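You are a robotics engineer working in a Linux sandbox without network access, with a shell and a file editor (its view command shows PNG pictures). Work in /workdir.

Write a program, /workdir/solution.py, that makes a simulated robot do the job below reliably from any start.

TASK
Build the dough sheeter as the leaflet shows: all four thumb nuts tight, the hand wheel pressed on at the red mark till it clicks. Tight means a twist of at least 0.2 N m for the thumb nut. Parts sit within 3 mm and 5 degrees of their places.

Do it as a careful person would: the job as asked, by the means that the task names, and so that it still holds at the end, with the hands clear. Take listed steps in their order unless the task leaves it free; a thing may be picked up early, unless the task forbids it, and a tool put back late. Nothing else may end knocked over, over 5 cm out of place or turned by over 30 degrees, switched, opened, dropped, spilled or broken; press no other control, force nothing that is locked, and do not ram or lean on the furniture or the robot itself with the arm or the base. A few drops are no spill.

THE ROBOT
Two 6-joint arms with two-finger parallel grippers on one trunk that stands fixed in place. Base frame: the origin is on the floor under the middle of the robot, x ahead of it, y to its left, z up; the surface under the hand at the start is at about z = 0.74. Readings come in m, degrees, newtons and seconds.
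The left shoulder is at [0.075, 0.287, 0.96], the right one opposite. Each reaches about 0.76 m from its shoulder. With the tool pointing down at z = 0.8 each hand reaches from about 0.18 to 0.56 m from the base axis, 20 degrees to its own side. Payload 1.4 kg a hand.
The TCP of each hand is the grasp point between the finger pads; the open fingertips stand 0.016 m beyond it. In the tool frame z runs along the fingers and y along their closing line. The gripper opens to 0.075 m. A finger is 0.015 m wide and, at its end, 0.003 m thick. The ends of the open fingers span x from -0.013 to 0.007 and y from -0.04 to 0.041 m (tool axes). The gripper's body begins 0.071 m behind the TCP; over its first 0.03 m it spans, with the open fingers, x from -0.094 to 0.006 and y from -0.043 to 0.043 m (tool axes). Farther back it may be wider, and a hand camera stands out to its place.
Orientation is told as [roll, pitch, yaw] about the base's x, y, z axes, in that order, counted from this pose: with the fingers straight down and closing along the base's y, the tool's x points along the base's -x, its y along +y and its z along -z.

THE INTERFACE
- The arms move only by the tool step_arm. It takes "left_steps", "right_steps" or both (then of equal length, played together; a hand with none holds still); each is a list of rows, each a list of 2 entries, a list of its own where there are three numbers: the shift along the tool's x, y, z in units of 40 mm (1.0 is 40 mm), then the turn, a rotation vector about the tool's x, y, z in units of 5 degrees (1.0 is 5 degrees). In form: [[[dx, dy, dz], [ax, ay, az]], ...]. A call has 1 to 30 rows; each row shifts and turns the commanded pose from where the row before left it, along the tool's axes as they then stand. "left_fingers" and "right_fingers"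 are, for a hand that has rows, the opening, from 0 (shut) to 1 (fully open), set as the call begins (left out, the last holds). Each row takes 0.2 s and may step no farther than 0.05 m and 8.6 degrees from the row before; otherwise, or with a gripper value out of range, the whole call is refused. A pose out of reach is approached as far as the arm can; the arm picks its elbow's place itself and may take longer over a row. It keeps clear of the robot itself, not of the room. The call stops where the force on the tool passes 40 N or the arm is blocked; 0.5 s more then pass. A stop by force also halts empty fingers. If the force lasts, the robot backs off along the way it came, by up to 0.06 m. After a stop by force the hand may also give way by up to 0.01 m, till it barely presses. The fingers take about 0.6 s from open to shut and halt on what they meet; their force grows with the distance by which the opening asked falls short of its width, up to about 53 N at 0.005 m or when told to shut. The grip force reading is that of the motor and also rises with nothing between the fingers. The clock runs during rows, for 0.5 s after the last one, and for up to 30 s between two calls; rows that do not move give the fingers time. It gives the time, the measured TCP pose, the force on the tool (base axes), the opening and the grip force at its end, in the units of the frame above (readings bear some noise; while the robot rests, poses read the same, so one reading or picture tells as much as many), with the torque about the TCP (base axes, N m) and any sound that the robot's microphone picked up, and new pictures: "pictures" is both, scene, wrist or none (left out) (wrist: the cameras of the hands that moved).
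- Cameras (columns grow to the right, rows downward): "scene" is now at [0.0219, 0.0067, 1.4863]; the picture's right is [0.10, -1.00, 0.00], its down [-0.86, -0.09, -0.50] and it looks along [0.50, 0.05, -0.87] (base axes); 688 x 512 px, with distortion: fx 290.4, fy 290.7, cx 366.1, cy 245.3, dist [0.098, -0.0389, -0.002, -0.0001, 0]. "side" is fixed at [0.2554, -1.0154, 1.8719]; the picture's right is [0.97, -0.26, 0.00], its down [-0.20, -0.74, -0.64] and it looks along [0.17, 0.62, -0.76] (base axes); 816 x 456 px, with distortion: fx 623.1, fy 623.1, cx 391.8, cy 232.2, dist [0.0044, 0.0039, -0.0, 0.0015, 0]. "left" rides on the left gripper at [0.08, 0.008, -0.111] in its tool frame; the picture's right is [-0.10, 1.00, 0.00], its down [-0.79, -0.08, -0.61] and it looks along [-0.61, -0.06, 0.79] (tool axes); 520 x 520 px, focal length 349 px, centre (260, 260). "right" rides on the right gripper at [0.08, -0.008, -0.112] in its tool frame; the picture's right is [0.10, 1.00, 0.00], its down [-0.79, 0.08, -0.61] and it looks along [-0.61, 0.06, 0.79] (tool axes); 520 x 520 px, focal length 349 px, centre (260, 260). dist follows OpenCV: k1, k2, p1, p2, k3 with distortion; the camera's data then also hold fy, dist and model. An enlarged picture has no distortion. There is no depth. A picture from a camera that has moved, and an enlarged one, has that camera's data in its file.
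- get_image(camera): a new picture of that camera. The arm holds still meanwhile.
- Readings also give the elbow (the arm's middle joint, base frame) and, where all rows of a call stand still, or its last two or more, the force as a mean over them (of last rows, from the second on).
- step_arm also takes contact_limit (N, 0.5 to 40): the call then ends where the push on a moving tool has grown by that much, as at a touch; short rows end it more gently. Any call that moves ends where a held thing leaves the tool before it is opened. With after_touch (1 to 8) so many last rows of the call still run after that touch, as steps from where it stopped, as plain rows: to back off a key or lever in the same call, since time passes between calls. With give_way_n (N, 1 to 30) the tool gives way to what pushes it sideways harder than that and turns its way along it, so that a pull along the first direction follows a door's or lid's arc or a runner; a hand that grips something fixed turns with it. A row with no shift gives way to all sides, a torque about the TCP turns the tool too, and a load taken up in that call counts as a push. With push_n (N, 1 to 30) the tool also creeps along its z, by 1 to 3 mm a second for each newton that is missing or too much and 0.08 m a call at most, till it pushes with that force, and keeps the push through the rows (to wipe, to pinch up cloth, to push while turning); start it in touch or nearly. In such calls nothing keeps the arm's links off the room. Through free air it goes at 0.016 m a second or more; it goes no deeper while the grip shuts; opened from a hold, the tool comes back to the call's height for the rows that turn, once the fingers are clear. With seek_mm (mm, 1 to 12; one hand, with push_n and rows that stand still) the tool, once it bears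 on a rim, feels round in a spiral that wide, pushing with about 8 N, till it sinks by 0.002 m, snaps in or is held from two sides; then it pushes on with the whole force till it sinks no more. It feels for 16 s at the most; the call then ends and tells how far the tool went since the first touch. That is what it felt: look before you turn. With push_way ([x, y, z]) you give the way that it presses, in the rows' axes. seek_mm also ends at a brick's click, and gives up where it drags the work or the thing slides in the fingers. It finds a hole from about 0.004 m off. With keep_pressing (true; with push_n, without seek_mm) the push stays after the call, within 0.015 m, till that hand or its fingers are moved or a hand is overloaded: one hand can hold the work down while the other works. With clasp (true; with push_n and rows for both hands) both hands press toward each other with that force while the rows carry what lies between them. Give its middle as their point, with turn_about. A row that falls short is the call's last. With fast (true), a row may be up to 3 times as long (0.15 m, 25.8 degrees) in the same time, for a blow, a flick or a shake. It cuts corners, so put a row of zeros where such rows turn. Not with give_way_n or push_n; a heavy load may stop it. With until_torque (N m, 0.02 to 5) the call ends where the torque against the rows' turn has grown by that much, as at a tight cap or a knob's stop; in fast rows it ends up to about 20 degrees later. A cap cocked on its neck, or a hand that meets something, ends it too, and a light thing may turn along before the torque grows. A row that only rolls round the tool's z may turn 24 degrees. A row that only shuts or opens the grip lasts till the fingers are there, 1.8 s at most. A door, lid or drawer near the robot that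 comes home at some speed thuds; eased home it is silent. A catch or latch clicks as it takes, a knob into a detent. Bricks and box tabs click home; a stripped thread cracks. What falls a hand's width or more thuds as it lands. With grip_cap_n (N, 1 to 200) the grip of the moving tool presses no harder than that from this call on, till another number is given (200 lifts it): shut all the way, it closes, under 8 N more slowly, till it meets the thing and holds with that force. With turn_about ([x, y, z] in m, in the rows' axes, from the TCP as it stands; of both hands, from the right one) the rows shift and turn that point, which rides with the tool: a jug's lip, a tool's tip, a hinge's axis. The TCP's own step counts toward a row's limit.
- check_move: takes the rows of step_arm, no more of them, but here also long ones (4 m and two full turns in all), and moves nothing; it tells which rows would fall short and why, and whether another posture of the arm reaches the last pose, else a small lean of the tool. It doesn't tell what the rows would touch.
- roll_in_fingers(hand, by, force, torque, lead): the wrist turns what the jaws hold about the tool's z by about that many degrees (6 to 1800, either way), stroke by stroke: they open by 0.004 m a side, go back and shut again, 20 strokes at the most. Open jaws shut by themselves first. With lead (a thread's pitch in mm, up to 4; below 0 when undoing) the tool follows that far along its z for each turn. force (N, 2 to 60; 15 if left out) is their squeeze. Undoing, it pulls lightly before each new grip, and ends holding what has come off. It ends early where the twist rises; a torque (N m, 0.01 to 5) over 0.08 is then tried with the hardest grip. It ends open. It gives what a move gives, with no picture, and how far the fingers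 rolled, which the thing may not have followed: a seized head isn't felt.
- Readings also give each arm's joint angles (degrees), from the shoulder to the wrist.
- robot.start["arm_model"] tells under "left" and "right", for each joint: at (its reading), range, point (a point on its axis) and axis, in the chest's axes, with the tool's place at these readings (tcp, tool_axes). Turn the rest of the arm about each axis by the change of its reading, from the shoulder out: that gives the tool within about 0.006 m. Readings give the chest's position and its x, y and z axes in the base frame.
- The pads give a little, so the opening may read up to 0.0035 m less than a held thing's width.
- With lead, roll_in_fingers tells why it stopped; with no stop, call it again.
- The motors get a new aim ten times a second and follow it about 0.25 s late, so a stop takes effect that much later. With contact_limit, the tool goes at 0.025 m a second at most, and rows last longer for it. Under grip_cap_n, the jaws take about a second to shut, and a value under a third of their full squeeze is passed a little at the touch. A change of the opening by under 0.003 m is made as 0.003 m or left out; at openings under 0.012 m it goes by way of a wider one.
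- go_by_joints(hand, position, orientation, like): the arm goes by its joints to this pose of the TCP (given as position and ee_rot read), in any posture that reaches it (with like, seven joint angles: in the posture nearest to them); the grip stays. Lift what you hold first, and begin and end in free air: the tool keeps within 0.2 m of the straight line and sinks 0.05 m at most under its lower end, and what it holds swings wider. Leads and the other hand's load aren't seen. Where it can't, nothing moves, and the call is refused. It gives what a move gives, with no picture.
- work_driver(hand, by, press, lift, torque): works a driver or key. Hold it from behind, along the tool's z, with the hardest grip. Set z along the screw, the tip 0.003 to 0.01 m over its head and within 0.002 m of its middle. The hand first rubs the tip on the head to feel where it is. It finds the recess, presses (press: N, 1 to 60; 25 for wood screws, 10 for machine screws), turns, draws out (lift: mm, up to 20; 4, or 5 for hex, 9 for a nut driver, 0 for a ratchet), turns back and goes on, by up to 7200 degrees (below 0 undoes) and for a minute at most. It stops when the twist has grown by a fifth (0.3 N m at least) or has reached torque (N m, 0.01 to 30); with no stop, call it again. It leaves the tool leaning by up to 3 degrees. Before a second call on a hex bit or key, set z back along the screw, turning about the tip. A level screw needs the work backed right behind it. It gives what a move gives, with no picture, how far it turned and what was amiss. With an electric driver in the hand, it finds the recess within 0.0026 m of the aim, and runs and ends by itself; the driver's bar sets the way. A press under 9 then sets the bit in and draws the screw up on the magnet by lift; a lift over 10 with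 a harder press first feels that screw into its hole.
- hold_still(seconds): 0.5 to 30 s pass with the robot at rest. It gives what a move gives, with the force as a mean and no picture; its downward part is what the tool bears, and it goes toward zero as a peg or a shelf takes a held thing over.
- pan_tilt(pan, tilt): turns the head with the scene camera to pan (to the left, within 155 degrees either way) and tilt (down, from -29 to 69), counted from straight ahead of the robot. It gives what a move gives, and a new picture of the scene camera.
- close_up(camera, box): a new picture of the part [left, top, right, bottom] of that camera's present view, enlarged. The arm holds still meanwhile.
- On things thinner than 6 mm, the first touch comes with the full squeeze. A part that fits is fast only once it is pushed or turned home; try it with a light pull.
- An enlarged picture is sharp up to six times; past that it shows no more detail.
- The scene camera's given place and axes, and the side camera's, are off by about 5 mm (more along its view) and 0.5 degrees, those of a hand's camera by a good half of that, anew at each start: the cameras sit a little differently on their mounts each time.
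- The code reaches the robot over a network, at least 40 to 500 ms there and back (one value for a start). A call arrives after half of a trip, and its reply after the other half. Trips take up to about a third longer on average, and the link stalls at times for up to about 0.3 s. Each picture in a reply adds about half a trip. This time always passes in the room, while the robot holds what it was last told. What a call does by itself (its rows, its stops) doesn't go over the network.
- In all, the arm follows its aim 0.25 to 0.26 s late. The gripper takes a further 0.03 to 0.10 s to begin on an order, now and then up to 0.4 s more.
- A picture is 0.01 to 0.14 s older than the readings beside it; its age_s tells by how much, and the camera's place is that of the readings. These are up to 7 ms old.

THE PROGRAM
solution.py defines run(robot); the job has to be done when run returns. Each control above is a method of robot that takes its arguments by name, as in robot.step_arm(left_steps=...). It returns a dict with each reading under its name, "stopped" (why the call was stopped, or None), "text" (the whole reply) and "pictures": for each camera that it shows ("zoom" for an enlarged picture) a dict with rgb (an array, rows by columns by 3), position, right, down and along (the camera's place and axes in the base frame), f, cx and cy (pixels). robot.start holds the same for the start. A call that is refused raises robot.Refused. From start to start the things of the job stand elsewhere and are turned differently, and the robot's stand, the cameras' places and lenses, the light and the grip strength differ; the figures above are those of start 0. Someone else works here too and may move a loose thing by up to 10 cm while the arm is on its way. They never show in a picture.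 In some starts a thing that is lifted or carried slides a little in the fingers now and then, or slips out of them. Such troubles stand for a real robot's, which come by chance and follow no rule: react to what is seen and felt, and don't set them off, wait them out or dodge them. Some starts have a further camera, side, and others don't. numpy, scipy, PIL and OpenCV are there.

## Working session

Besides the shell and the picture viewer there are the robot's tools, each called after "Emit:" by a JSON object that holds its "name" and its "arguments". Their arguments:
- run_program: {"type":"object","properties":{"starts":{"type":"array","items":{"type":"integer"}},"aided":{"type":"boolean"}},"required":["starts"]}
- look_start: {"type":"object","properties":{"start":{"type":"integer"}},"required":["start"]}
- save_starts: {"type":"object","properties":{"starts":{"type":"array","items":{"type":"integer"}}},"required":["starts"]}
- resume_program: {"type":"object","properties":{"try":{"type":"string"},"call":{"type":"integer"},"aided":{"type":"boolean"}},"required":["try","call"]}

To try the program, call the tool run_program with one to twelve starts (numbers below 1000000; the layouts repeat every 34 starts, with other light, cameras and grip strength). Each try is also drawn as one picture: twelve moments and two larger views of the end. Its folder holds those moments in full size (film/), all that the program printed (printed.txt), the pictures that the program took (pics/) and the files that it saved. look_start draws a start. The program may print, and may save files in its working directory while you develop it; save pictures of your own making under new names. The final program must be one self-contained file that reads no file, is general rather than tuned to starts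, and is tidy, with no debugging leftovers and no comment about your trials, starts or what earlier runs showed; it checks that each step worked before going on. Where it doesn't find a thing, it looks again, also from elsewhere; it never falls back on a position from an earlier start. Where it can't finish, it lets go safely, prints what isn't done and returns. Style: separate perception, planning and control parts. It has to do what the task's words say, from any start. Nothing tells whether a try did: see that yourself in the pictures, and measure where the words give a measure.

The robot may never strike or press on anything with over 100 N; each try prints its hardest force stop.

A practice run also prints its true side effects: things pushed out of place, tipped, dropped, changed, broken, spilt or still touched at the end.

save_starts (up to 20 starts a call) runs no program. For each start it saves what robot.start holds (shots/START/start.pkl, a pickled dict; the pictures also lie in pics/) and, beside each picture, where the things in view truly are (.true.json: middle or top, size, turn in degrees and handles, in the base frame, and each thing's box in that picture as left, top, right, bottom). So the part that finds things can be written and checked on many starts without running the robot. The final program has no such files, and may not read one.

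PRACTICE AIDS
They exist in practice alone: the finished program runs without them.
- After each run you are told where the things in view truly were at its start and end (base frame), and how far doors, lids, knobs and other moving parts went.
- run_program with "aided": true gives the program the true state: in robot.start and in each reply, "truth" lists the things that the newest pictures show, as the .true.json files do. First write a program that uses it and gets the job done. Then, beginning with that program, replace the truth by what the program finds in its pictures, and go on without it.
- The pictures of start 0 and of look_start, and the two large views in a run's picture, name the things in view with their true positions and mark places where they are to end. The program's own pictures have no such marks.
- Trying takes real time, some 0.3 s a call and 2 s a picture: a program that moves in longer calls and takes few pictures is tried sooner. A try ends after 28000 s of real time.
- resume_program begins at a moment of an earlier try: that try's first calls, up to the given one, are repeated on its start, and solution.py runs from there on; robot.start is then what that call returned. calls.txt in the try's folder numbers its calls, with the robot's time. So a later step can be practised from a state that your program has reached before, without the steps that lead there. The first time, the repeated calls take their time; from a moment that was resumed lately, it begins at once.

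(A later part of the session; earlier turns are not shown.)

```bash
cd /workdir; ls runs | tail -20; grep -n -E "SETBACK|HUNT |COMPLETE|DRAG|FREE|PECK|EASE|LAY|PUT|left the tool|CHECKPOINT" runs/039_start15/log.txt | cut -c1-170
```

```text
034_start18
034_start2
034_start5
035_start0
035_start3
035_start7
036_start17
036_start2
036_start7
037_start1
038_start13
038_start18
038_start4
038_start9
039_start10
039_start11
039_start15
039_start19
039_start6
039_start8
5:CHECKPOINT 0 call 11
6:COMPLETE lower bearing block away from the red mark
57:CHECKPOINT 1 call 44
58:COMPLETE lower bearing block at the red mark
110:CHECKPOINT 2 call 78
111:COMPLETE plain roller
163:CHECKPOINT 3 call 113
164:COMPLETE far dough board
216:CHECKPOINT 4 call 146
217:COMPLETE near dough board
234:PUT_DOWN right 
298:CHECKPOINT 5 call 199
299:COMPLETE gap spacer away from the red mark
312:PUT_DOWN right 
339:  #225 413s(2) l n19 [373.3 -109.7 874.4] [-0.5 -17.3 -44.6] F [1 -1 0] T [-0.02 0.03 0.00] w0.0 g40  stopped in row 4 (left hand): the held thing left the tool; the 
340:SETBACK in lower_onto the part slipped out of the fingers
346:HUNT spacer[385 -112 852]  gap spacer away from the red mark
376:PUT_DOWN left 
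392:HUNT spacer[273 350 780]  
450:CHECKPOINT 6 call 299
451:COMPLETE gap spacer at the red mark
496:CHECKPOINT 7 call 327
497:COMPLETE upper bearing block away from the red mark
544:CHECKPOINT 8 call 357
545:COMPLETE upper bearing block at the red mark
593:CHECKPOINT 9 call 387
594:COMPLETE drive roller
640:CHECKPOINT 10 call 419
641:COMPLETE clamp bar away from the red mark
660:PUT_DOWN right 
710:CHECKPOINT 11 call 463
711:COMPLETE clamp bar at the red mark
755:CHECKPOINT 12 call 490
756:COMPLETE roller guard
813:SETBACK in check_seated the part is not in its seat
814:SETBACK in lower_onto the part is not in its seat
817:HUNT guard[460 68 848]  roller guard
829:EASE guard[458 67 859] roller guard 
859:SETBACK in check_seated the part is not in its seat
860:SETBACK in ease the part is not in its seat
863:HUNT guard[460 68 848]  roller guard
875:EASE guard[458 68 858] roller guard 
900:CHECKPOINT 13 call 589
901:COMPLETE thumb nut 1
991:CHECKPOINT 14 call 657
992:COMPLETE thumb nut 2
1025:PECK_AROUND right  
1069:PECK_AROUND right  
1111:PECK_AROUND right  
1123:SETBACK in lower_onto the part does not go in
1125:LAY_ASIDE right
1129:PUT_DOWN right 
1173:SETBACK in screw_down no hand can turn the nut
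1181:SETBACK in screw_down no hand can turn the nut
1186:SETBACK in screw_down no hand can turn the nut
1191:SETBACK in screw_down no hand can turn the nut
1196:SETBACK in screw_down no hand can turn the nut
1201:SETBACK in screw_down no hand can turn the nut
1206:SETBACK in screw_down no hand can turn the nut
1211:SETBACK in screw_down no hand can turn the nut
```

```bash
cd /workdir; sed -n 755,1000p runs/039_start15/log.txt | cut -c1-230
```

```text
CHECKPOINT 12 call 490
COMPLETE roller guard
  #491 920s(4) r n24 [68.9 -501.2 1000.3] [0.2 -0.9 -87.2] F [-1 -1 0] T [-0.02 0.06 0.00] w32.0 g0   
TAKE left guard[463 501 740] cost0.1 drop0 final1 grasp[2 -0 25][-0.17 0.00 -0.98]
  #492 925s(3) l n22 [447.4 502.1 835.6] [-0.4 -9.1 -37.2] F [-2 -1 1] T [0.00 0.00 -0.01] w31.0 g0 f=29.8  
  look147 l ok1 tool[-0.5 0.4 -1.0][0.0 0.1 0.1] focus0.96[0.9 -0.1 0.0][0.0 0.0 -0.0] EST-TRUE[12.5 -1.8 -0.4] ray[0.39 -0.32 -0.86] B0.94 low: 
  #494 928s(1) l n7 [449.2 503.8 779.2] [-0.3 -9.1 -37.8] F [-0 0 1] T [0.02 0.02 0.00] w31.0 g0   
     glide [1.3 1.4 -55.8][0.1 0.1 -0.4] left [-0.7 0.0 0.2][-0.0 0.2 0.2]
  look148 l ok1 tool[0.2 0.1 -0.1][-0.0 -0.1 -0.0] focus0.92[0.8 0.1 0.0][0.0 0.0 -0.1] EST-TRUE[13.2 -1.6 -0.4] ray[0.49 -0.43 -0.76] B0.00 low: 
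  #496 930s(1) l n4 [449.3 504.2 762.7] [-0.7 -8.8 -37.8] F [-2 -1 -0] T [-0.04 0.00 0.05] w31.0 g0   
     glide [-0.1 0.0 -15.7][-0.0 0.3 0.2] left [-0.3 -0.3 0.7][0.1 -0.2 0.2]
  #497 931s(1) l n1 [449.7 504.7 763.2] [-0.7 -8.9 -37.8] F [1 0 0] T [0.06 0.02 0.04] w15.7 g51 f=0.0  
  #498 934s(2) l n7 [448.5 503.9 810.7] [-1.0 -8.7 -37.7] F [1 -1 -3] T [0.01 0.01 0.00] w15.7 g51   
     glide [0.0 0.0 50.0][0.0 0.0 0.0] left [1.3 0.6 2.6][0.1 -0.3 -0.1]
  look149 l ok1 tool[0.3 -3.5 1.6][-0.7 -0.1 0.1] grip0.92[-0.5 0.2 -0.3][0.6 0.3 -0.1] EST-TRUE[14.2 -5.2 3.1] ray[0.52 -0.47 -0.71] B0.89 low: 
LOWER_ONTO left roller guard cost0.1 drop0 final1 grasp[2 -0 25][-0.17 0.00 -0.98]
  #500 940s(6) l n26 [452.6 75.9 900.2] [0.2 -9.7 -90.6] F [-1 1 -4] T [-0.04 0.04 0.00] w15.7 g51   
     head [0.1 0.8 0.1][0.1 -0.1 0.3] free [0.3 0.9 0.2] along 0.1 share 0.87 hand B0.89 c-0.8
  look150 l ok2 tool[2.1 2.2 -0.8][0.5 -0.4 0.1] grip0.89[0.0 -0.0 -0.2][-0.2 -0.1 0.1] EST-TRUE[12.4 -2.5 -0.0] ray[-0.03 -0.70 -0.72] tilt1 B0.89 low: 
  #503 943s(2) l n1 [449.1 72.7 895.9] [-0.4 -10.2 -90.6] F [0 -0 -2] T [0.05 0.00 -0.01] w15.7 g51   
     glide [-4.1 -3.4 -4.4][-0.6 0.7 0.0] left [-0.6 -0.2 -0.0][-0.1 0.1 0.2]
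  #504 944s(1) l n1 [448.8 72.1 896.2] [-0.5 -10.1 -90.2] F [-1 2 -2] T [0.00 0.01 -0.04] w15.7 g51   
     glide [-0.6 -0.2 -0.0][-0.1 0.1 0.2] left [-0.3 0.4 -0.3][-0.2 0.1 -0.2]
     head [0.4 1.3 0.4][0.1 -0.1 0.3] free [0.8 1.4 -0.0] along 0.5 share 0.88 hand B0.91 c-0.8
  look151 l ok2 tool[0.9 1.2 0.0][0.2 -0.2 0.2] grip0.89[0.1 -0.0 0.0][0.1 -0.0 -0.0] EST-TRUE[12.5 -2.1 -1.1] ray[-0.03 -0.70 -0.72] tilt1 B0.91 low: 
  #507 947s(2) l n1 [447.6 71.4 895.0] [-0.7 -10.4 -90.2] F [2 -1 -2] T [-0.01 -0.01 -0.01] w15.7 g51   
     glide [-1.2 -0.9 -0.3][-0.3 0.2 -0.4] left [0.0 -0.2 0.9][-0.0 0.0 -0.4]
     head [-0.0 0.3 0.0][0.1 -0.1 0.1] free [0.4 0.3 -0.5] along 0.7 share 0.89 hand B0.92 c-0.8
  look152 l ok2 tool[-0.1 0.2 -0.4][-0.1 0.1 -0.1] grip0.90[-0.0 0.0 -0.0][0.0 0.0 0.0] EST-TRUE[12.1 -2.7 -0.7] ray[-0.03 -0.70 -0.71] B0.92 low: 
  #510 950s(2) l n1 [447.5 71.1 897.0] [-0.8 -10.3 -90.6] F [-2 1 -2] T [0.04 -0.03 0.02] w15.7 g51   
     glide [0.1 -0.3 1.3][0.0 -0.1 -0.3] left [0.2 0.1 -0.7][-0.1 -0.2 0.1]
     head [0.2 0.5 0.2][0.1 -0.1 0.2] free [0.5 0.5 -0.1] along 0.4 share 0.88 hand B0.91 c-0.8
  look153 l ok2 tool[0.1 0.3 0.2][-0.0 -0.0 0.0] grip0.89[-0.0 0.0 -0.0][-0.0 0.0 -0.0] EST-TRUE[12.1 -1.8 -0.5] ray[-0.04 -0.70 -0.71] B0.91 low: 
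  #513 953s(4) l n5 [447.5 70.9 884.7] [-0.3 -10.8 -90.6] F [2 2 5] T [-0.41 0.11 0.00] w15.7 g52 contact_limit=15  
     glide [0.1 -0.2 -15.9][-0.1 -0.1 0.1] left [0.1 -0.2 -3.8][0.4 0.4 -0.0]
     head [0.3 0.3 0.2][-0.0 -0.1 0.3] free [0.5 0.4 0.0] along 0.3 share 0.88 hand B0.90 c-0.8
  look154 l ok2 tool[0.4 -0.0 0.7][-0.2 -0.1 0.2] grip0.88[-0.7 -0.2 0.4][0.3 -2.6 0.2] EST-TRUE[12.5 -2.0 -1.1] ray[-0.03 -0.71 -0.70] tilt4 B0.90 low: 
  #516 957s(10) l n6 [447.7 71.6 882.2] [0.0 -7.5 -90.4] F [-2 2 2] T [-0.16 0.04 0.00] w15.7 g51 contact_limit=15 stopped in row 6 (left hand): the force on the tool changed by as much as was asked; the commanded pose now lies on
     glide [0.1 -1.4 -13.1][3.2 0.2 0.1] left [-0.1 -1.9 -10.5][-0.1 0.5 -0.2]
     head [0.0 0.0 0.0][0.0 0.0 0.0] free [1.3 -1.3 -1.2] along 1.6 share 0.83 hand B0.91 c-0.8
  look155 l ok1 tool[-0.2 -0.3 -0.3][-0.0 0.1 -0.2] grip0.87[-1.1 -0.0 -0.2][0.3 -5.0 -0.1] EST-TRUE[12.6 -2.1 -1.0] ray[-0.03 -0.67 -0.74] tilt5 B0.91 low: 
  #519 961s(10) l n7 [447.7 71.6 882.6] [-0.3 -3.0 -90.5] F [-0 2 2] T [-0.13 0.08 0.00] w15.7 g51 contact_limit=15 stopped in row 7 (left hand): the force on the tool changed by as much as was asked; the commanded pose now lies o
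     glide [-0.0 -2.6 -10.3][4.9 0.0 0.1] left [-0.0 -2.4 -10.5][0.4 -0.3 0.2]
     head [0.3 0.1 0.2][-0.6 0.1 2.2] free [0.8 -0.4 -0.3] along 0.6 share 0.81 hand B0.91 c-0.8
  look156 l ok2 tool[0.1 -0.5 0.1][-0.5 -0.0 2.0] grip0.77[-0.7 -0.1 0.2][-0.3 -2.2 0.9] EST-TRUE[12.6 -2.4 -0.9] ray[-0.01 -0.61 -0.79] tilt5 B0.91 low: 
  #522 965s(9) l n6 [447.1 71.0 881.0] [-0.4 0.1 -90.9] F [-1 2 15] T [-0.49 0.26 0.16] w15.7 g51 contact_limit=15  
     glide [0.0 -2.0 -10.5][3.1 0.2 -0.9] left [0.8 -1.4 -8.6][-0.1 0.1 -0.5]
     head [1.1 -2.6 0.5][-0.3 -0.3 -0.2] free [0.2 -2.7 1.8] along -1.5 share 0.55 hand B0.54 c-0.8
  look157 l ok2 tool[0.8 -0.7 -0.6][-0.3 0.0 -0.7] grip0.57[-0.6 -0.1 -0.0][-0.5 -2.2 0.1] EST-TRUE[12.4 -3.2 -2.4] ray[-0.03 -0.58 -0.82] tilt5 B0.89 low: boa0.23
  #525 968s(8) l n1 [447.9 72.0 883.5] [-0.1 0.1 -90.7] F [0 -0 -0] T [0.01 -0.03 0.03] w24.6 g0 f=24.2  
  #526 970s(2) l n5 [448.8 68.7 906.0] [-0.4 0.2 -91.7] F [-2 2 0] T [0.00 0.00 -0.01] w24.6 g0   
     glide [0.0 0.0 35.0][0.0 0.0 0.0] left [-0.5 3.5 12.4][-0.2 -0.4 1.0]
  #527 972s(1) l n4 [447.9 71.5 917.0] [-0.3 0.0 -90.8] F [0 1 -1] T [0.00 -0.07 -0.01] w24.6 g0   
     glide [-0.5 3.5 12.4][-0.2 -0.4 1.0] left [0.6 0.9 1.4][-0.0 -0.3 0.2]
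  look158 l ok1 tool[-1.2 -2.1 -0.8][0.4 0.1 -1.6] EST-TRUE[12.2 -3.0 -11.4] ray[-0.03 -0.44 -0.90] tilt5 last0.40 B0.70 low: gua0.40
CHECK_SEATED guard[460 68 848]
  #529 979s(6) l n30 [74.0 501.6 1001.7] [0.1 -0.5 84.7] F [-0 0 1] T [-0.01 0.01 -0.01] w24.6 g0   
  #530 980s(1) l n1 [69.6 499.3 1001.0] [0.1 -0.9 86.7] F [1 1 1] T [-0.02 0.04 -0.02] w24.6 g0   
SETBACK in check_seated the part is not in its seat
SETBACK in lower_onto the part is not in its seat
WITHDRAW
SURVEY roller guard
HUNT guard[460 68 848]  roller guard
  HUNT5 guard views1 2s found0
     *235 [0.87] [459 68 871] up [-0.09 -0.00 1.00]  EST-TRUE[11.3 -2.5 -2.0] tilt5
      -102 [0.26] [463 69 889] up [-0.02 -0.07 1.00]  EST-TRUE[14.7 -2.0 16.0] tilt5
      -111 [0.24] [457 67 891] up [0.08 -0.00 1.00]  EST-TRUE[9.4 -3.8 18.1] tilt5
  #540 996s(6) l n29 [445.5 99.1 943.3] [-0.7 -19.7 -79.1] F [-0 0 -0] T [0.04 0.00 0.00] w75.0 g0 f=75.0  
  look159 l ok0 tool[0.0 0.0 0.0][0.0 0.0 0.0] EST-TRUE[12.2 -3.0 -11.4] ray[0.09 -0.67 -0.74] tilt5 last-1.00 B0.22 low: bas0.07 dri0.04 pla0.00 boa0.38 boa0.44 blo0.00 cla0.00
  HUNT5 guard views2 12s found1
     *353 [0.85 0.80] [458 69 872] up [0.09 -0.00 1.00]  EST-TRUE[10.1 -2.4 -0.5] tilt5
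      -149 [0.13 0.25] [461 73 913] up [0.97 0.25 0.02]  EST-TRUE[13.3 1.6 40.2] tilt5
      -152 [0.19 0.41] [458 70 896] up [-0.06 -0.18 0.98]  EST-TRUE[9.9 -0.5 22.8] tilt5
WORLD missing {} [('lea', 'l', '[708 132 745]'), ('bas', 'l', '[460 68 740]'), ('gua', 'l', '[458 67 859]'), ('whe', 'l', '[727 -219 740]'), ('nut', 'l', '[302 -131 740]'), ('nut', 'l', '[306 -17 740]'), ('nut', 'l', '[327 70 740]
EASE guard[458 67 859] roller guard 
TAKE left guard[458 67 859] cost0.0 drop11 final1 grasp[-2 0 25][0.17 0.00 -0.98]
  #542 1012s(8) l n4 [446.3 77.0 952.3] [-0.9 -15.6 -90.1] F [-2 1 -0] T [0.00 0.00 0.00] w30.1 g0 f=29.8  
  look160 l ok1 tool[0.7 0.9 0.1][0.2 -0.1 0.1] focus0.92[0.4 -0.2 -0.6][0.4 0.3 -0.0] EST-TRUE[10.6 -2.7 -1.1] ray[-0.03 -0.57 -0.82] tilt5 B0.31 low: 
  #544 1015s(2) l n7 [447.7 73.5 899.3] [-1.2 -14.9 -90.5] F [0 0 0] T [0.04 0.02 0.03] w30.1 g0   
     glide [0.6 -2.4 -53.6][0.6 0.3 -0.4] left [-0.7 0.2 -0.5][-0.2 0.0 0.1]
  look161 l ok1 tool[0.3 0.1 0.1][0.0 -0.0 0.0] focus0.89[-0.1 -0.2 -0.4][-0.1 0.2 -0.0] EST-TRUE[10.6 -2.9 -1.4] ray[-0.05 -0.70 -0.71] tilt5 B0.28 low: 
  #546 1017s(1) l n5 [446.1 74.0 881.9] [-1.7 -14.9 -90.3] F [1 -1 0] T [-0.01 0.00 0.03] w30.1 g0   
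     glide [-1.0 -0.1 -17.0][-0.3 0.2 0.0] left [0.6 -0.9 0.5][-0.3 -0.3 -0.0]
  #547 1018s(1) l n1 [446.1 73.9 881.3] [-1.7 -15.2 -90.3] F [2 -1 1] T [0.02 0.00 0.02] w30.1 g0   
     glide [0.6 -0.9 0.5][-0.3 -0.3 -0.0] left [0.6 -0.8 1.0][-0.0 -0.3 -0.0]
  #548 1019s(1) l n1 [447.3 72.5 882.2] [-1.3 -15.1 -90.5] F [-0 0 -0] T [0.03 -0.01 0.05] w30.1 g0   
     glide [0.6 -0.8 1.0][-0.0 -0.3 -0.0] left [-0.6 0.6 0.1][-0.1 0.1 0.1]
  #549 1021s(3) l n1 [447.5 72.0 882.3] [-1.2 -15.2 -90.6] F [2 -0 1] T [-0.11 -0.03 -0.03] w15.7 g50 f=0.0  
  #550 1023s(7) l n7 [447.1 70.3 886.5] [-0.7 -10.3 -90.7] F [0 3 0] T [-0.31 0.06 -0.04] w15.7 g51 contact_limit=15  
     glide [-1.1 -2.2 2.2][5.1 -0.5 0.6] left [-0.6 -0.3 -1.9][0.2 -0.0 0.5]
     head [0.3 1.3 0.3][0.0 -0.0 0.5] free [0.8 1.5 -0.2] along 0.7 share 0.87 hand B0.92 c-0.8
  look162 l ok2 tool[0.8 1.6 0.4][0.1 -0.1 0.6] grip0.88[-1.5 -0.1 0.3][0.4 -2.3 0.3] EST-TRUE[11.9 -2.2 -1.2] ray[-0.04 -0.70 -0.72] tilt3 B0.92 low: 
  #553 1026s(6) l n5 [446.3 70.3 885.1] [0.1 -7.5 -90.7] F [-2 4 4] T [-0.45 0.08 -0.09] w15.8 g51 contact_limit=15  
     glide [-1.5 -1.4 -4.1][2.5 -0.2 0.3] left [-0.6 -1.3 -2.6][-0.3 0.6 0.2]
     head [0.4 0.7 0.4][-0.1 -0.0 0.6] free [0.7 0.8 0.2] along 0.3 share 0.87 hand B0.92 c-0.8
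  look163 l ok2 tool[0.6 0.5 0.5][-0.2 -0.1 0.3] grip0.87[-1.1 -0.1 0.4][-0.0 -3.3 0.2] EST-TRUE[12.8 -1.8 -0.6] ray[-0.02 -0.66 -0.75] tilt4 B0.92 low: 
   MOVED roller guard [448 70 877] -> [448 71 873] yaw -91.0 -91.0 tilt 5
  #556 1029s(5) l n1 [446.0 70.5 885.2] [0.1 -7.4 -90.8] F [1 -0 -1] T [-0.01 -0.01 0.02] w24.6 g0 f=24.3  
  #557 1032s(1) l n7 [446.0 68.7 931.5] [-0.1 -7.5 -90.3] F [1 -1 -0] T [0.02 -0.04 0.01] w24.6 g0   
     glide [0.0 0.0 50.0][0.0 0.0 0.0] left [0.3 2.6 3.5][0.1 -0.2 -0.5]
  look164 l ok1 tool[-0.9 -1.9 -1.4][0.1 0.1 -0.8] EST-TRUE[12.2 -3.0 -11.4] ray[-0.01 -0.49 -0.87] tilt5 last0.33 B0.70 low: gua0.33
CHECK_SEATED guard[460 68 848]
  #559 1039s(4) l n30 [72.8 500.8 1002.0] [0.2 -0.7 84.9] F [-1 -1 -1] T [0.00 0.00 -0.04] w24.6 g0   
  #560 1040s(1) l n1 [68.0 498.7 1001.6] [0.3 -0.7 87.1] F [-0 0 0] T [-0.02 -0.01 -0.02] w24.6 g0   
SETBACK in check_seated the part is not in its seat
SETBACK in ease the part is not in its seat
WITHDRAW
SURVEY roller guard
HUNT guard[460 68 848]  roller guard
  HUNT7 guard views1 1s found0
     *222 [0.84] [459 69 871] up [0.09 0.00 1.00]  EST-TRUE[11.2 -2.0 -2.2] tilt5
      -104 [0.26] [461 69 890] up [-0.02 -0.07 1.00]  EST-TRUE[13.4 -1.6 17.4] tilt5
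      -111 [0.24] [458 68 891] up [0.07 0.00 1.00]  EST-TRUE[9.5 -3.3 17.7] tilt5
  #570 1054s(5) l n29 [443.7 97.8 940.2] [-1.1 -19.6 -79.1] F [1 0 -1] T [0.03 -0.01 0.03] w75.0 g0 f=75.0  
  look165 l ok0 tool[0.0 0.0 0.0][0.0 0.0 0.0] EST-TRUE[12.2 -3.0 -11.4] ray[0.09 -0.67 -0.74] tilt5 last-1.00 B0.23 low: bas0.09 dri0.01 pla0.00 boa0.36 boa0.44 blo0.00 cla0.00
  HUNT7 guard views2 13s found1
     *345 [0.81 0.83] [458 69 872] up [0.09 0.00 1.00]  EST-TRUE[10.2 -1.9 -1.0] tilt5
      -97 [0.18 0.19] [424 -19 870] up [-0.93 0.24 -0.27]  EST-TRUE[-23.7 -90.3 -3.3] tilt5
      -127 [0.11 0.29] [454 123 954] up [0.99 -0.14 0.08]  EST-TRUE[6.0 52.3 80.6] tilt5
WORLD missing {} [('lea', 'l', '[708 132 745]'), ('bas', 'l', '[460 68 740]'), ('gua', 'l', '[458 68 858]'), ('whe', 'l', '[727 -219 740]'), ('nut', 'l', '[302 -131 740]'), ('nut', 'l', '[306 -17 740]'), ('nut', 'l', '[327 70 740]
EASE guard[458 68 858] roller guard 
TAKE left guard[458 68 858] cost0.7 drop10 final1 grasp[-2 0 24][0.00 0.00 -1.00]
  #572 1072s(8) l n5 [447.5 75.7 932.5] [-0.9 -5.9 -90.8] F [-1 1 -1] T [-0.04 -0.02 0.00] w30.2 g0 f=29.8  
  look166 l ok1 tool[0.2 -0.2 -0.1][-0.0 -0.1 0.0] focus0.92[0.1 -0.2 -0.1][0.1 0.4 -0.1] EST-TRUE[10.4 -2.2 -1.1] ray[-0.04 -0.51 -0.86] tilt5 B0.38 low: 
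  #574 1074s(2) l n5 [446.4 76.3 897.9] [-1.3 -4.8 -90.8] F [0 -1 0] T [0.01 0.03 -0.03] w30.2 g0   
     glide [-0.7 0.2 -34.6][0.8 0.4 -0.1] left [0.4 -1.1 0.2][-0.4 -0.0 -0.1]
  look167 l ok1 tool[0.2 0.1 0.0][0.0 -0.0 -0.0] focus0.87[-0.1 -0.5 -0.2][0.2 0.0 -0.1] EST-TRUE[10.3 -2.7 -1.3] ray[-0.05 -0.59 -0.80] tilt5 B0.34 low: 
  #576 1076s(2) l n5 [446.6 74.6 881.9] [-1.4 -4.7 -91.2] F [-2 2 -1] T [0.00 0.01 -0.02] w30.2 g0   
     glide [0.1 -1.7 -16.0][-0.2 0.0 -0.1] left [-0.1 -0.3 -0.0][-0.3 -0.1 0.3]
  #577 1078s(3) l n1 [447.3 74.1 882.3] [-1.3 -4.8 -91.2] F [-1 0 1] T [-0.15 -0.08 0.00] w15.7 g51 f=0.0  
  #578 1080s(7) l n7 [446.9 72.4 884.7] [-1.0 -0.2 -91.0] F [-1 2 2] T [-0.41 -0.07 -0.06] w15.7 g50 contact_limit=15  
     glide [-1.0 -2.1 1.6][4.9 -0.5 0.9] left [-0.6 -0.2 -0.7][0.3 -0.1 0.6]
     head [0.4 1.7 0.4][-0.0 -0.0 0.9] free [1.1 1.6 -0.4] along 1.0 share 0.86 hand B0.91 c-0.8
  look168 l ok2 tool[1.0 2.0 0.7][-0.0 -0.1 0.9] grip0.86[-1.5 -0.0 0.5][0.2 -2.9 0.6] EST-TRUE[12.8 -2.6 -0.1] ray[-0.04 -0.58 -0.82] tilt4 B0.91 low: 
  #581 1084s(11) l n6 [446.3 72.4 883.9] [-0.2 3.2 -90.9] F [0 3 4] T [-0.41 0.12 -0.05] w15.7 g51 contact_limit=15  
     glide [-1.6 -2.0 -2.6][3.3 -0.2 0.2] left [-0.9 -1.8 -1.7][-0.1 0.6 0.1]
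     head [0.5 0.5 0.4][-0.4 -0.2 1.7] free [1.1 0.3 -0.5] along 1.0 share 0.85 hand B0.92 c-0.8
  look169 l ok2 tool[0.7 0.1 0.2][-0.6 -0.1 1.1] grip0.80[-0.9 -0.2 -0.1][-0.2 -2.4 0.6] EST-TRUE[12.7 -2.4 -1.0] ray[-0.01 -0.54 -0.84] tilt5 B0.92 low: 
  #584 1087s(7) l n1 [446.8 73.1 884.2] [-0.1 3.2 -90.9] F [1 -1 0] T [0.00 0.02 -0.01] w24.6 g0 f=24.2  
  #585 1090s(2) l n9 [445.4 70.6 915.7] [-0.4 3.5 -90.1] F [-0 1 0] T [0.01 -0.01 -0.01] w24.6 g0   
     glide [0.0 0.0 35.0][0.0 0.0 0.0] left [1.8 3.0 3.5][-0.4 -0.4 -0.7]
  look170 l ok1 tool[-0.2 -1.8 -1.0][0.2 0.2 -1.8] EST-TRUE[13.2 -4.0 -11.4] ray[-0.01 -0.41 -0.91] tilt5 last0.31 B0.71 low: bas0.42 gua0.31
CHECK_SEATED guard[460 68 848]
  #587 1097s(5) l n30 [75.1 502.4 1003.2] [0.3 -1.0 84.7] F [1 2 1] T [0.01 -0.04 0.02] w24.6 g0   
  #588 1098s(1) l n1 [70.9 500.7 1003.0] [0.3 -0.9 86.8] F [-0 1 1] T [-0.05 -0.01 -0.01] w24.6 g0   
CHECKPOINT 13 call 589
COMPLETE thumb nut 1
TAKE left nut[322 189 740] cost0.1 drop0 final1 grasp[-0 0 20][0.00 0.00 -1.00]
  #590 1104s(4) l n16 [312.9 190.6 828.6] [1.0 0.3 60.1] F [0 -0 0] T [-0.03 0.00 0.00] w39.7 g0 f=40.2  
  look171 l ok1 tool[0.9 0.1 0.5][-0.0 -0.2 0.1] focus0.97[-0.2 -0.0 -0.0][-0.0 0.0 -0.0] EST-TRUE[10.8 -1.7 -0.0] ray[0.22 0.32 -0.92] B0.86 low: gua0.08
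  #592 1106s(2) l n7 [309.9 190.5 774.2] [1.3 0.0 59.9] F [-1 1 0] T [0.02 0.00 -0.02] w39.7 g0   
     glide [-1.8 0.4 -54.6][0.3 0.2 -0.1] left [1.3 -0.1 -0.4][-0.2 0.1 0.1]
  look172 l ok1 tool[0.3 0.1 0.2][-0.0 -0.0 0.0] focus0.95[0.1 0.3 0.0][-0.0 0.0 -0.0] EST-TRUE[10.9 -1.4 0.0] ray[0.30 0.42 -0.86] B0.92 low: 
  #594 1109s(2) l n5 [310.1 191.1 757.1] [1.4 0.0 60.4] F [-1 0 1] T [0.02 -0.01 0.00] w39.7 g0   
     glide [1.1 0.1 -16.6][-0.2 0.1 0.1] left [0.9 -0.7 0.4][-0.2 -0.0 -0.4]
  #595 1110s(1) l n1 [312.0 190.9 756.9] [1.5 0.1 60.0] F [0 1 0] T [-0.02 0.00 -0.04] w39.7 g0   
     glide [0.9 -0.7 0.4][-0.2 -0.0 -0.4] left [-1.0 -0.5 0.6][-0.2 -0.1 -0.0]
  #596 1111s(1) l n1 [311.0 190.8 757.4] [1.3 0.4 60.1] F [1 1 0] T [0.05 0.00 -0.02] w39.7 g0   
     glide [-1.0 -0.5 0.6][-0.2 -0.1 -0.0] left [0.0 -0.4 0.1][0.2 -0.1 -0.1]
  #597 1112s(2) l n1 [310.1 190.6 757.4] [1.3 0.4 60.0] F [0 1 -1] T [0.00 0.03 -0.01] w25.8 g51 f=0.0  
  #598 1114s(3) l n7 [312.0 190.3 808.4] [1.3 0.4 60.0] F [1 0 -1] T [0.01 0.03 0.04] w25.8 g51   
     glide [0.0 0.0 50.0][0.0 0.0 0.0] left [-1.6 0.7 -0.5][-0.0 -0.0 0.0]
  look173 l ok1 tool[-0.0 0.1 0.1][-0.0 0.0 -0.1] grip0.89[0.1 -0.0 -0.5][-0.7 0.4 0.0] EST-TRUE[10.7 -1.7 0.1] ray[0.32 0.46 -0.83] tilt2 B0.86 low: 
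LOWER_ONTO left thumb nut 1 cost0.1 drop0 final1 grasp[-0 0 20][0.00 0.00 -1.00]
  #600 1119s(6) l n15 [475.0 175.5 893.8] [0.7 -0.5 89.9] F [-2 -0 0] T [-0.03 0.01 -0.05] w25.8 g51   
  look174 l ok1 tool[-0.2 -0.7 -0.1][0.0 -0.0 -0.0] grip0.86[-0.0 0.0 -0.1][-0.2 -0.1 0.0] EST-TRUE[10.7 -2.8 -0.6] ray[0.06 0.56 -0.83] tilt1 B0.66 low: gua0.16
  #602 1121s(2) l n1 [478.5 175.6 888.0] [0.2 -0.6 89.9] F [0 -0 -1] T [0.03 0.00 0.01] w25.8 g52   
     glide [2.8 0.7 -5.4][0.0 -0.4 0.0] left [-0.7 0.6 0.4][-0.1 0.1 0.0]
  #603 1122s(1) l n1 [478.5 176.1 888.2] [0.2 -0.6 89.9] F [0 -1 0] T [0.01 -0.05 0.02] w25.8 g51   
     glide [-0.7 0.6 0.4][-0.1 0.1 0.0] left [-0.7 0.1 0.2][-0.1 0.1 0.0]
  #604 1123s(1) l n1 [478.5 176.1 888.1] [0.2 -0.6 89.9] F [0 -0 -0] T [0.03 -0.02 0.00] w25.8 g51   
     glide [-0.7 0.1 0.2][-0.1 0.1 0.0] left [-0.7 0.1 0.3][-0.1 0.1 0.0]
  look175 l ok1 tool[-0.0 -0.2 -0.2][0.0 0.0 0.0] grip0.84[0.0 -0.0 -0.0][-0.0 0.0 0.0] EST-TRUE[11.3 -3.3 -0.4] ray[0.06 0.56 -0.83] tilt1 B0.64 low: gua0.17
  #606 1125s(2) l n1 [477.4 176.8 888.3] [0.4 -0.5 90.0] F [2 -0 1] T [0.02 0.00 -0.02] w25.8 g51   
     glide [-0.7 0.3 0.4][-0.1 0.1 0.0] left [0.4 -0.4 0.2][0.0 -0.1 -0.1]
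  #607 1126s(1) l n1 [477.8 176.2 889.1] [0.4 -0.3 90.0] F [-0 0 -0] T [-0.02 0.00 0.00] w25.8 g51   
     glide [0.4 -0.4 0.2][0.0 -0.1 -0.1] left [0.0 0.2 -0.6][0.2 -0.1 -0.1]
  look176 l ok1 tool[0.1 0.1 -0.0][0.0 -0.0 0.0] grip0.84[0.0 0.0 -0.0][-0.0 0.0 0.0] EST-TRUE[10.7 -3.1 0.6] ray[0.06 0.55 -0.83] tilt1 B0.65 low: gua0.19
  #609 1128s(5) l n5 [477.7 175.3 877.7] [0.2 -0.2 89.8] F [2 -1 -0] T [-0.03 0.03 0.00] w25.6 g51 contact_limit=15  
     glide [-0.1 0.0 -12.6][0.2 -0.1 -0.1] left [-0.0 0.8 -1.2][0.3 0.1 0.1]
  look177 l ok1 tool[0.2 0.0 0.1][0.0 -0.0 0.0] grip0.80[0.0 -0.0 0.0][0.0 -0.0 0.0] EST-TRUE[10.8 -3.9 0.3] ray[0.07 0.55 -0.83] B0.62 low: gua0.06
  #611 1130s(3) l n1 [477.9 176.1 877.3] [0.2 -0.3 89.8] F [1 -0 -0] T [0.00 0.00 -0.02] w33.6 g0 f=34.1  
  #612 1133s(2) l n7 [477.4 176.3 926.0] [0.3 -0.4 89.7] F [-0 2 0] T [-0.02 0.02 -0.01] w33.6 g0   
     glide [0.0 0.0 50.0][0.0 0.0 0.0] left [0.5 0.2 1.4][-0.1 -0.1 0.1]
  look178 l ok1 tool[-0.3 0.1 -0.1][0.0 0.0 -0.1] EST-TRUE[10.5 -2.1 0.0] ray[0.05 0.43 -0.90] last0.88 B0.73 low: gua0.34
SCREW_DOWN nut[489 173 860] thumb nut 1
  #614 1140s(6) l n30 [458.9 196.5 909.1] [-5.0 -7.3 -88.5] F [-2 1 -1] T [0.02 -0.01 -0.01] w40.6 g0 f=41.0  
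  #615 1142s(2) l n6 [476.7 179.0 904.2] [-0.8 -10.4 -119.7] F [-2 1 -1] T [0.02 -0.01 0.02] w40.6 g0 f=41.0  
  look179 l ok1 tool[0.6 0.4 -0.0][-0.0 -0.1 0.1] EST-TRUE[10.5 -2.1 0.0] ray[-0.33 -0.52 -0.79] last0.97 B0.74 low: gua0.18 boa0.18
  #617 1150s(6) l n30 [461.1 171.1 905.0] [4.0 -7.4 60.5] F [-1 0 -1] T [-0.04 0.00 0.02] w40.6 g0   
  #618 1152s(1) l n4 [477.8 174.4 903.6] [1.2 -9.9 79.3] F [0 -1 -0] T [-0.02 -0.03 -0.02] w40.6 g0   
  look180 l ok1 tool[-0.5 -1.4 -0.2][-0.2 0.1 -0.1] EST-TRUE[10.5 -2.1 0.0] ray[0.15 0.59 -0.79] last0.92 B0.68 low: gua0.06
  #620 1154s(2) l n6 [478.1 176.0 879.8] [1.4 -10.3 80.1] F [2 -1 1] T [0.00 0.00 -0.01] w40.6 g0   
     glide [0.2 2.2 -24.5][0.4 -0.1 0.7] left [-0.1 0.3 -0.7][-0.1 -0.2 -0.2]
  look181 l ok1 tool[0.1 -0.2 0.1][-0.0 -0.0 -0.0] EST-TRUE[10.5 -2.1 0.0] ray[0.16 0.66 -0.73] last0.88 B0.62 low: gua0.03
  #622 1159s(10) l n11 [477.7 176.1 878.5] [-0.7 -10.5 -119.2] F [-1 0 0] T [0.03 0.03 0.02] w26.1 g18 fast=True f=24.4  
  #623 1162s(3) l n11 [478.7 176.0 879.0] [1.2 -10.4 80.3] F [-0 -1 -0] T [0.00 0.03 -0.05] w41.1 g0 fast=True f=41.0  
   MOVED thumb nut [478 176 868] -> [478 175 865] yaw -158.0 164.0 tilt 0
  #624 1165s(9) l n11 [477.2 174.8 878.3] [-0.5 -10.3 -119.1] F [4 -0 0] T [0.02 0.15 0.01] w25.6 g15 fast=True f=24.4  
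  #625 1168s(3) l n11 [477.2 176.6 877.6] [1.0 -10.3 80.2] F [2 -1 -0] T [-0.01 0.00 -0.01] w40.6 g0 fast=True f=41.0  
  #626 1172s(8) l n11 [477.7 175.5 876.6] [-0.5 -10.4 -119.3] F [1 -0 0] T [-0.04 0.00 0.03] w25.9 g19 fast=True f=24.4  
  #627 1175s(4) l n11 [477.3 175.2 876.9] [1.0 -10.4 80.2] F [2 -1 0] T [0.00 0.04 -0.02] w41.0 g0 fast=True f=41.0  
  #628 1179s(9) l n11 [477.8 175.4 876.3] [-0.5 -10.3 -119.4] F [-1 -0 0] T [-0.02 0.07 0.03] w26.1 g14 fast=True f=24.4  
  #629 1182s(4) l n11 [477.4 175.6 875.8] [1.0 -10.3 80.3] F [3 -1 1] T [-0.01 -0.01 0.02] w41.1 g0 fast=True f=41.0  
  #630 1185s(11) l n11 [477.4 176.4 874.6] [-0.6 -10.3 -119.3] F [-4 0 0] T [-0.06 -0.12 0.03] w25.8 g15 fast=True f=24.4  
  #631 1188s(4) l n11 [476.9 176.0 875.1] [1.1 -10.4 80.3] F [-2 -0 0] T [0.00 -0.04 -0.02] w40.6 g0 fast=True f=41.0  
  #632 1192s(11) l n11 [477.2 175.9 874.5] [-0.5 -10.2 -119.1] F [-1 1 -0] T [-0.02 0.00 0.00] w25.9 g19 fast=True f=24.4  
  #633 1195s(4) l n11 [477.3 175.8 873.1] [1.3 -10.3 80.3] F [0 -1 -0] T [-0.03 0.00 0.01] w41.0 g0 fast=True f=41.0  
   MOVED thumb nut [478 175 865] -> [478 175 862] yaw 164.0 -114.0 tilt 0
  #634 1198s(10) l n11 [477.2 174.8 872.7] [-0.7 -10.3 -119.2] F [0 2 -0] T [-0.06 -0.01 0.02] w26.1 g15 fast=True f=24.4  
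  #635 1202s(4) l n11 [476.9 175.1 875.0] [1.2 -10.3 80.0] F [1 -0 -0] T [0.05 0.00 0.00] w41.1 g0 fast=True f=41.0  
  #636 1205s(12) l n11 [477.4 175.4 874.1] [-0.5 -10.0 -119.1] F [-1 1 1] T [-0.06 -0.02 0.05] w25.8 g15 fast=True f=24.4  
  #637 1208s(5) l n11 [476.7 176.0 872.8] [0.9 -10.4 80.4] F [2 -0 0] T [0.02 0.02 -0.04] w40.8 g0 fast=True f=41.0  
  #638 1212s(10) l n11 [478.3 176.8 872.1] [-0.5 -9.9 -118.8] F [-2 2 -1] T [0.02 -0.05 0.12] w26.2 g19 fast=True f=24.4  
  #639 1215s(4) l n11 [476.8 175.5 872.2] [0.9 -10.4 80.3] F [2 -0 -0] T [0.01 -0.01 -0.02] w41.1 g0 fast=True f=41.0  
  #640 1219s(8) l n11 [477.5 175.8 872.8] [-0.5 -10.2 -118.4] F [1 -0 -0] T [0.00 0.00 0.13] w26.1 g19 fast=True f=24.4  
  #641 1222s(5) l n11 [476.8 174.7 873.0] [1.1 -10.5 80.1] F [3 -1 1] T [-0.03 -0.02 -0.03] w41.1 g0 fast=True f=41.0  
  #642 1226s(10) l n11 [477.5 176.1 872.1] [-0.2 -10.0 -118.6] F [2 -0 -0] T [-0.03 -0.05 0.13] w26.1 g19 fast=True f=24.4  
  #643 1229s(4) l n11 [476.7 174.9 871.2] [1.2 -10.3 80.2] F [1 -0 -0] T [-0.03 0.01 -0.04] w41.1 g0 fast=True f=41.0  
  #644 1232s(7) l n11 [477.2 175.3 870.9] [-0.2 -9.9 -118.5] F [1 0 1] T [0.01 0.06 0.15] w26.1 g16 fast=True f=24.4  
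  #645 1236s(6) l n11 [476.8 174.6 870.2] [1.0 -10.3 80.0] F [1 -0 -1] T [-0.02 0.01 -0.01] w41.1 g0 fast=True f=41.0  
  #646 1237s(1) l n1 [477.7 176.5 870.6] [1.4 -10.2 80.2] F [-3 0 0] T [0.00 -0.04 0.01] w41.1 g0   
     glide [0.9 0.7 0.7][-0.1 0.3 -0.1] left [-0.1 -1.2 0.3][-0.1 -0.1 -0.4]
  #647 1238s(1) l n1 [478.2 174.9 871.4] [1.2 -10.2 80.1] F [2 -0 -0] T [-0.02 0.00 0.01] w41.1 g0   
     glide [-0.1 -1.2 0.3][-0.1 -0.1 -0.4] left [-0.6 0.4 -0.5][-0.1 0.0 -0.2]
  #648 1239s(2) l n1 [477.7 175.0 871.2] [1.3 -10.2 80.0] F [-0 1 0] T [0.03 -0.02 0.01] w25.3 g51 f=0.0  
  #649 1240s(3) l n3 [477.7 174.7 871.2] [1.3 -10.2 76.5] F [0 0 -0] T [-0.06 -0.04 0.19] w25.1 g50   
  #650 1242s(4) l n3 [477.8 175.0 871.2] [1.2 -10.1 71.8] F [1 -1 2] T [0.04 0.09 0.30] w25.1 g51   
  #651 1243s(4) l n3 [477.9 175.1 871.2] [1.1 -10.0 67.2] F [1 -0 1] T [-0.03 -0.06 0.40] w25.1 g51   
  #652 1245s(4) l n3 [477.8 174.7 871.2] [0.8 -9.9 62.8] F [2 -1 2] T [0.20 0.19 0.38] w25.3 g51   
  #653 1246s(4) l n3 [477.9 174.9 871.1] [0.7 -9.8 58.2] F [1 -1 1] T [0.18 0.21 0.41] w25.4 g50   
  #654 1248s(4) l n3 [478.4 175.3 871.0] [0.8 -9.6 52.7] F [0 -0 -0] T [0.08 0.08 0.41] w25.6 g51   
  #655 1249s(3) l n1 [477.0 175.5 870.2] [0.8 -9.7 50.6] F [1 -1 0] T [-0.01 0.05 0.02] w40.6 g0 f=41.0  
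  #656 1251s(3) l n7 [476.9 176.3 919.9] [0.9 -9.7 50.2] F [-0 1 -2] T [-0.01 -0.03 -0.02] w40.6 g0   
     glide [0.0 0.0 50.0][0.0 0.0 0.0] left [0.1 -0.3 0.3][-0.1 -0.1 0.4]
  look182 l ok1 tool[0.0 -0.0 0.3][-0.0 -0.0 0.0] EST-TRUE[10.5 -2.1 -2.0] ray[0.38 0.39 -0.84] last0.30 B0.66 low: gua0.39 nut0.30
CHECKPOINT 14 call 657
COMPLETE thumb nut 2
  #658 1257s(5) l n20 [72.1 501.1 1004.0] [0.3 -1.1 86.8] F [-1 1 1] T [0.01 0.01 0.02] w40.6 g0   
TAKE right nut[302 -131 740] cost0.4 drop1 final1 grasp[-1 0 21][0.17 0.00 -0.98]
  #659 1262s(4) r n22 [293.7 -134.7 830.0] [1.1 -6.5 32.7] F [-2 -1 -0] T [0.00 -0.03 -0.01] w40.0 g0 f=40.2  
  look183 r ok1 tool[1.3 -0.1 0.3][0.0 -0.3 0.0] focus0.94[0.5 0.6 0.0][-0.0 0.0 0.0] EST-TRUE[-14.6 -202.2 0.0] ray[0.40 0.28 -0.87] B0.88 low: 
  #661 1265s(2) r n7 [294.3 -133.1 775.7] [1.1 -6.5 32.5] F [1 -1 0] T [0.00 0.03 -0.01] w40.0 g0   
     glide [-0.2 0.3 -54.5][0.1 0.1 -0.2] left [-0.8 -0.6 -0.6][0.1 0.1 0.0]
  look184 r ok1 tool[0.6 0.3 -0.0][0.0 -0.1 0.0] focus0.98[-0.2 0.1 0.0][-0.0 0.0 -0.0] EST-TRUE[-14.8 -202.1 0.0] ray[0.51 0.36 -0.79] B0.70 low: 
  #663 1268s(2) r n5 [292.0 -134.0 758.8] [1.1 -6.5 32.6] F [0 1 1] T [-0.02 0.03 0.00] w40.0 g0   
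```

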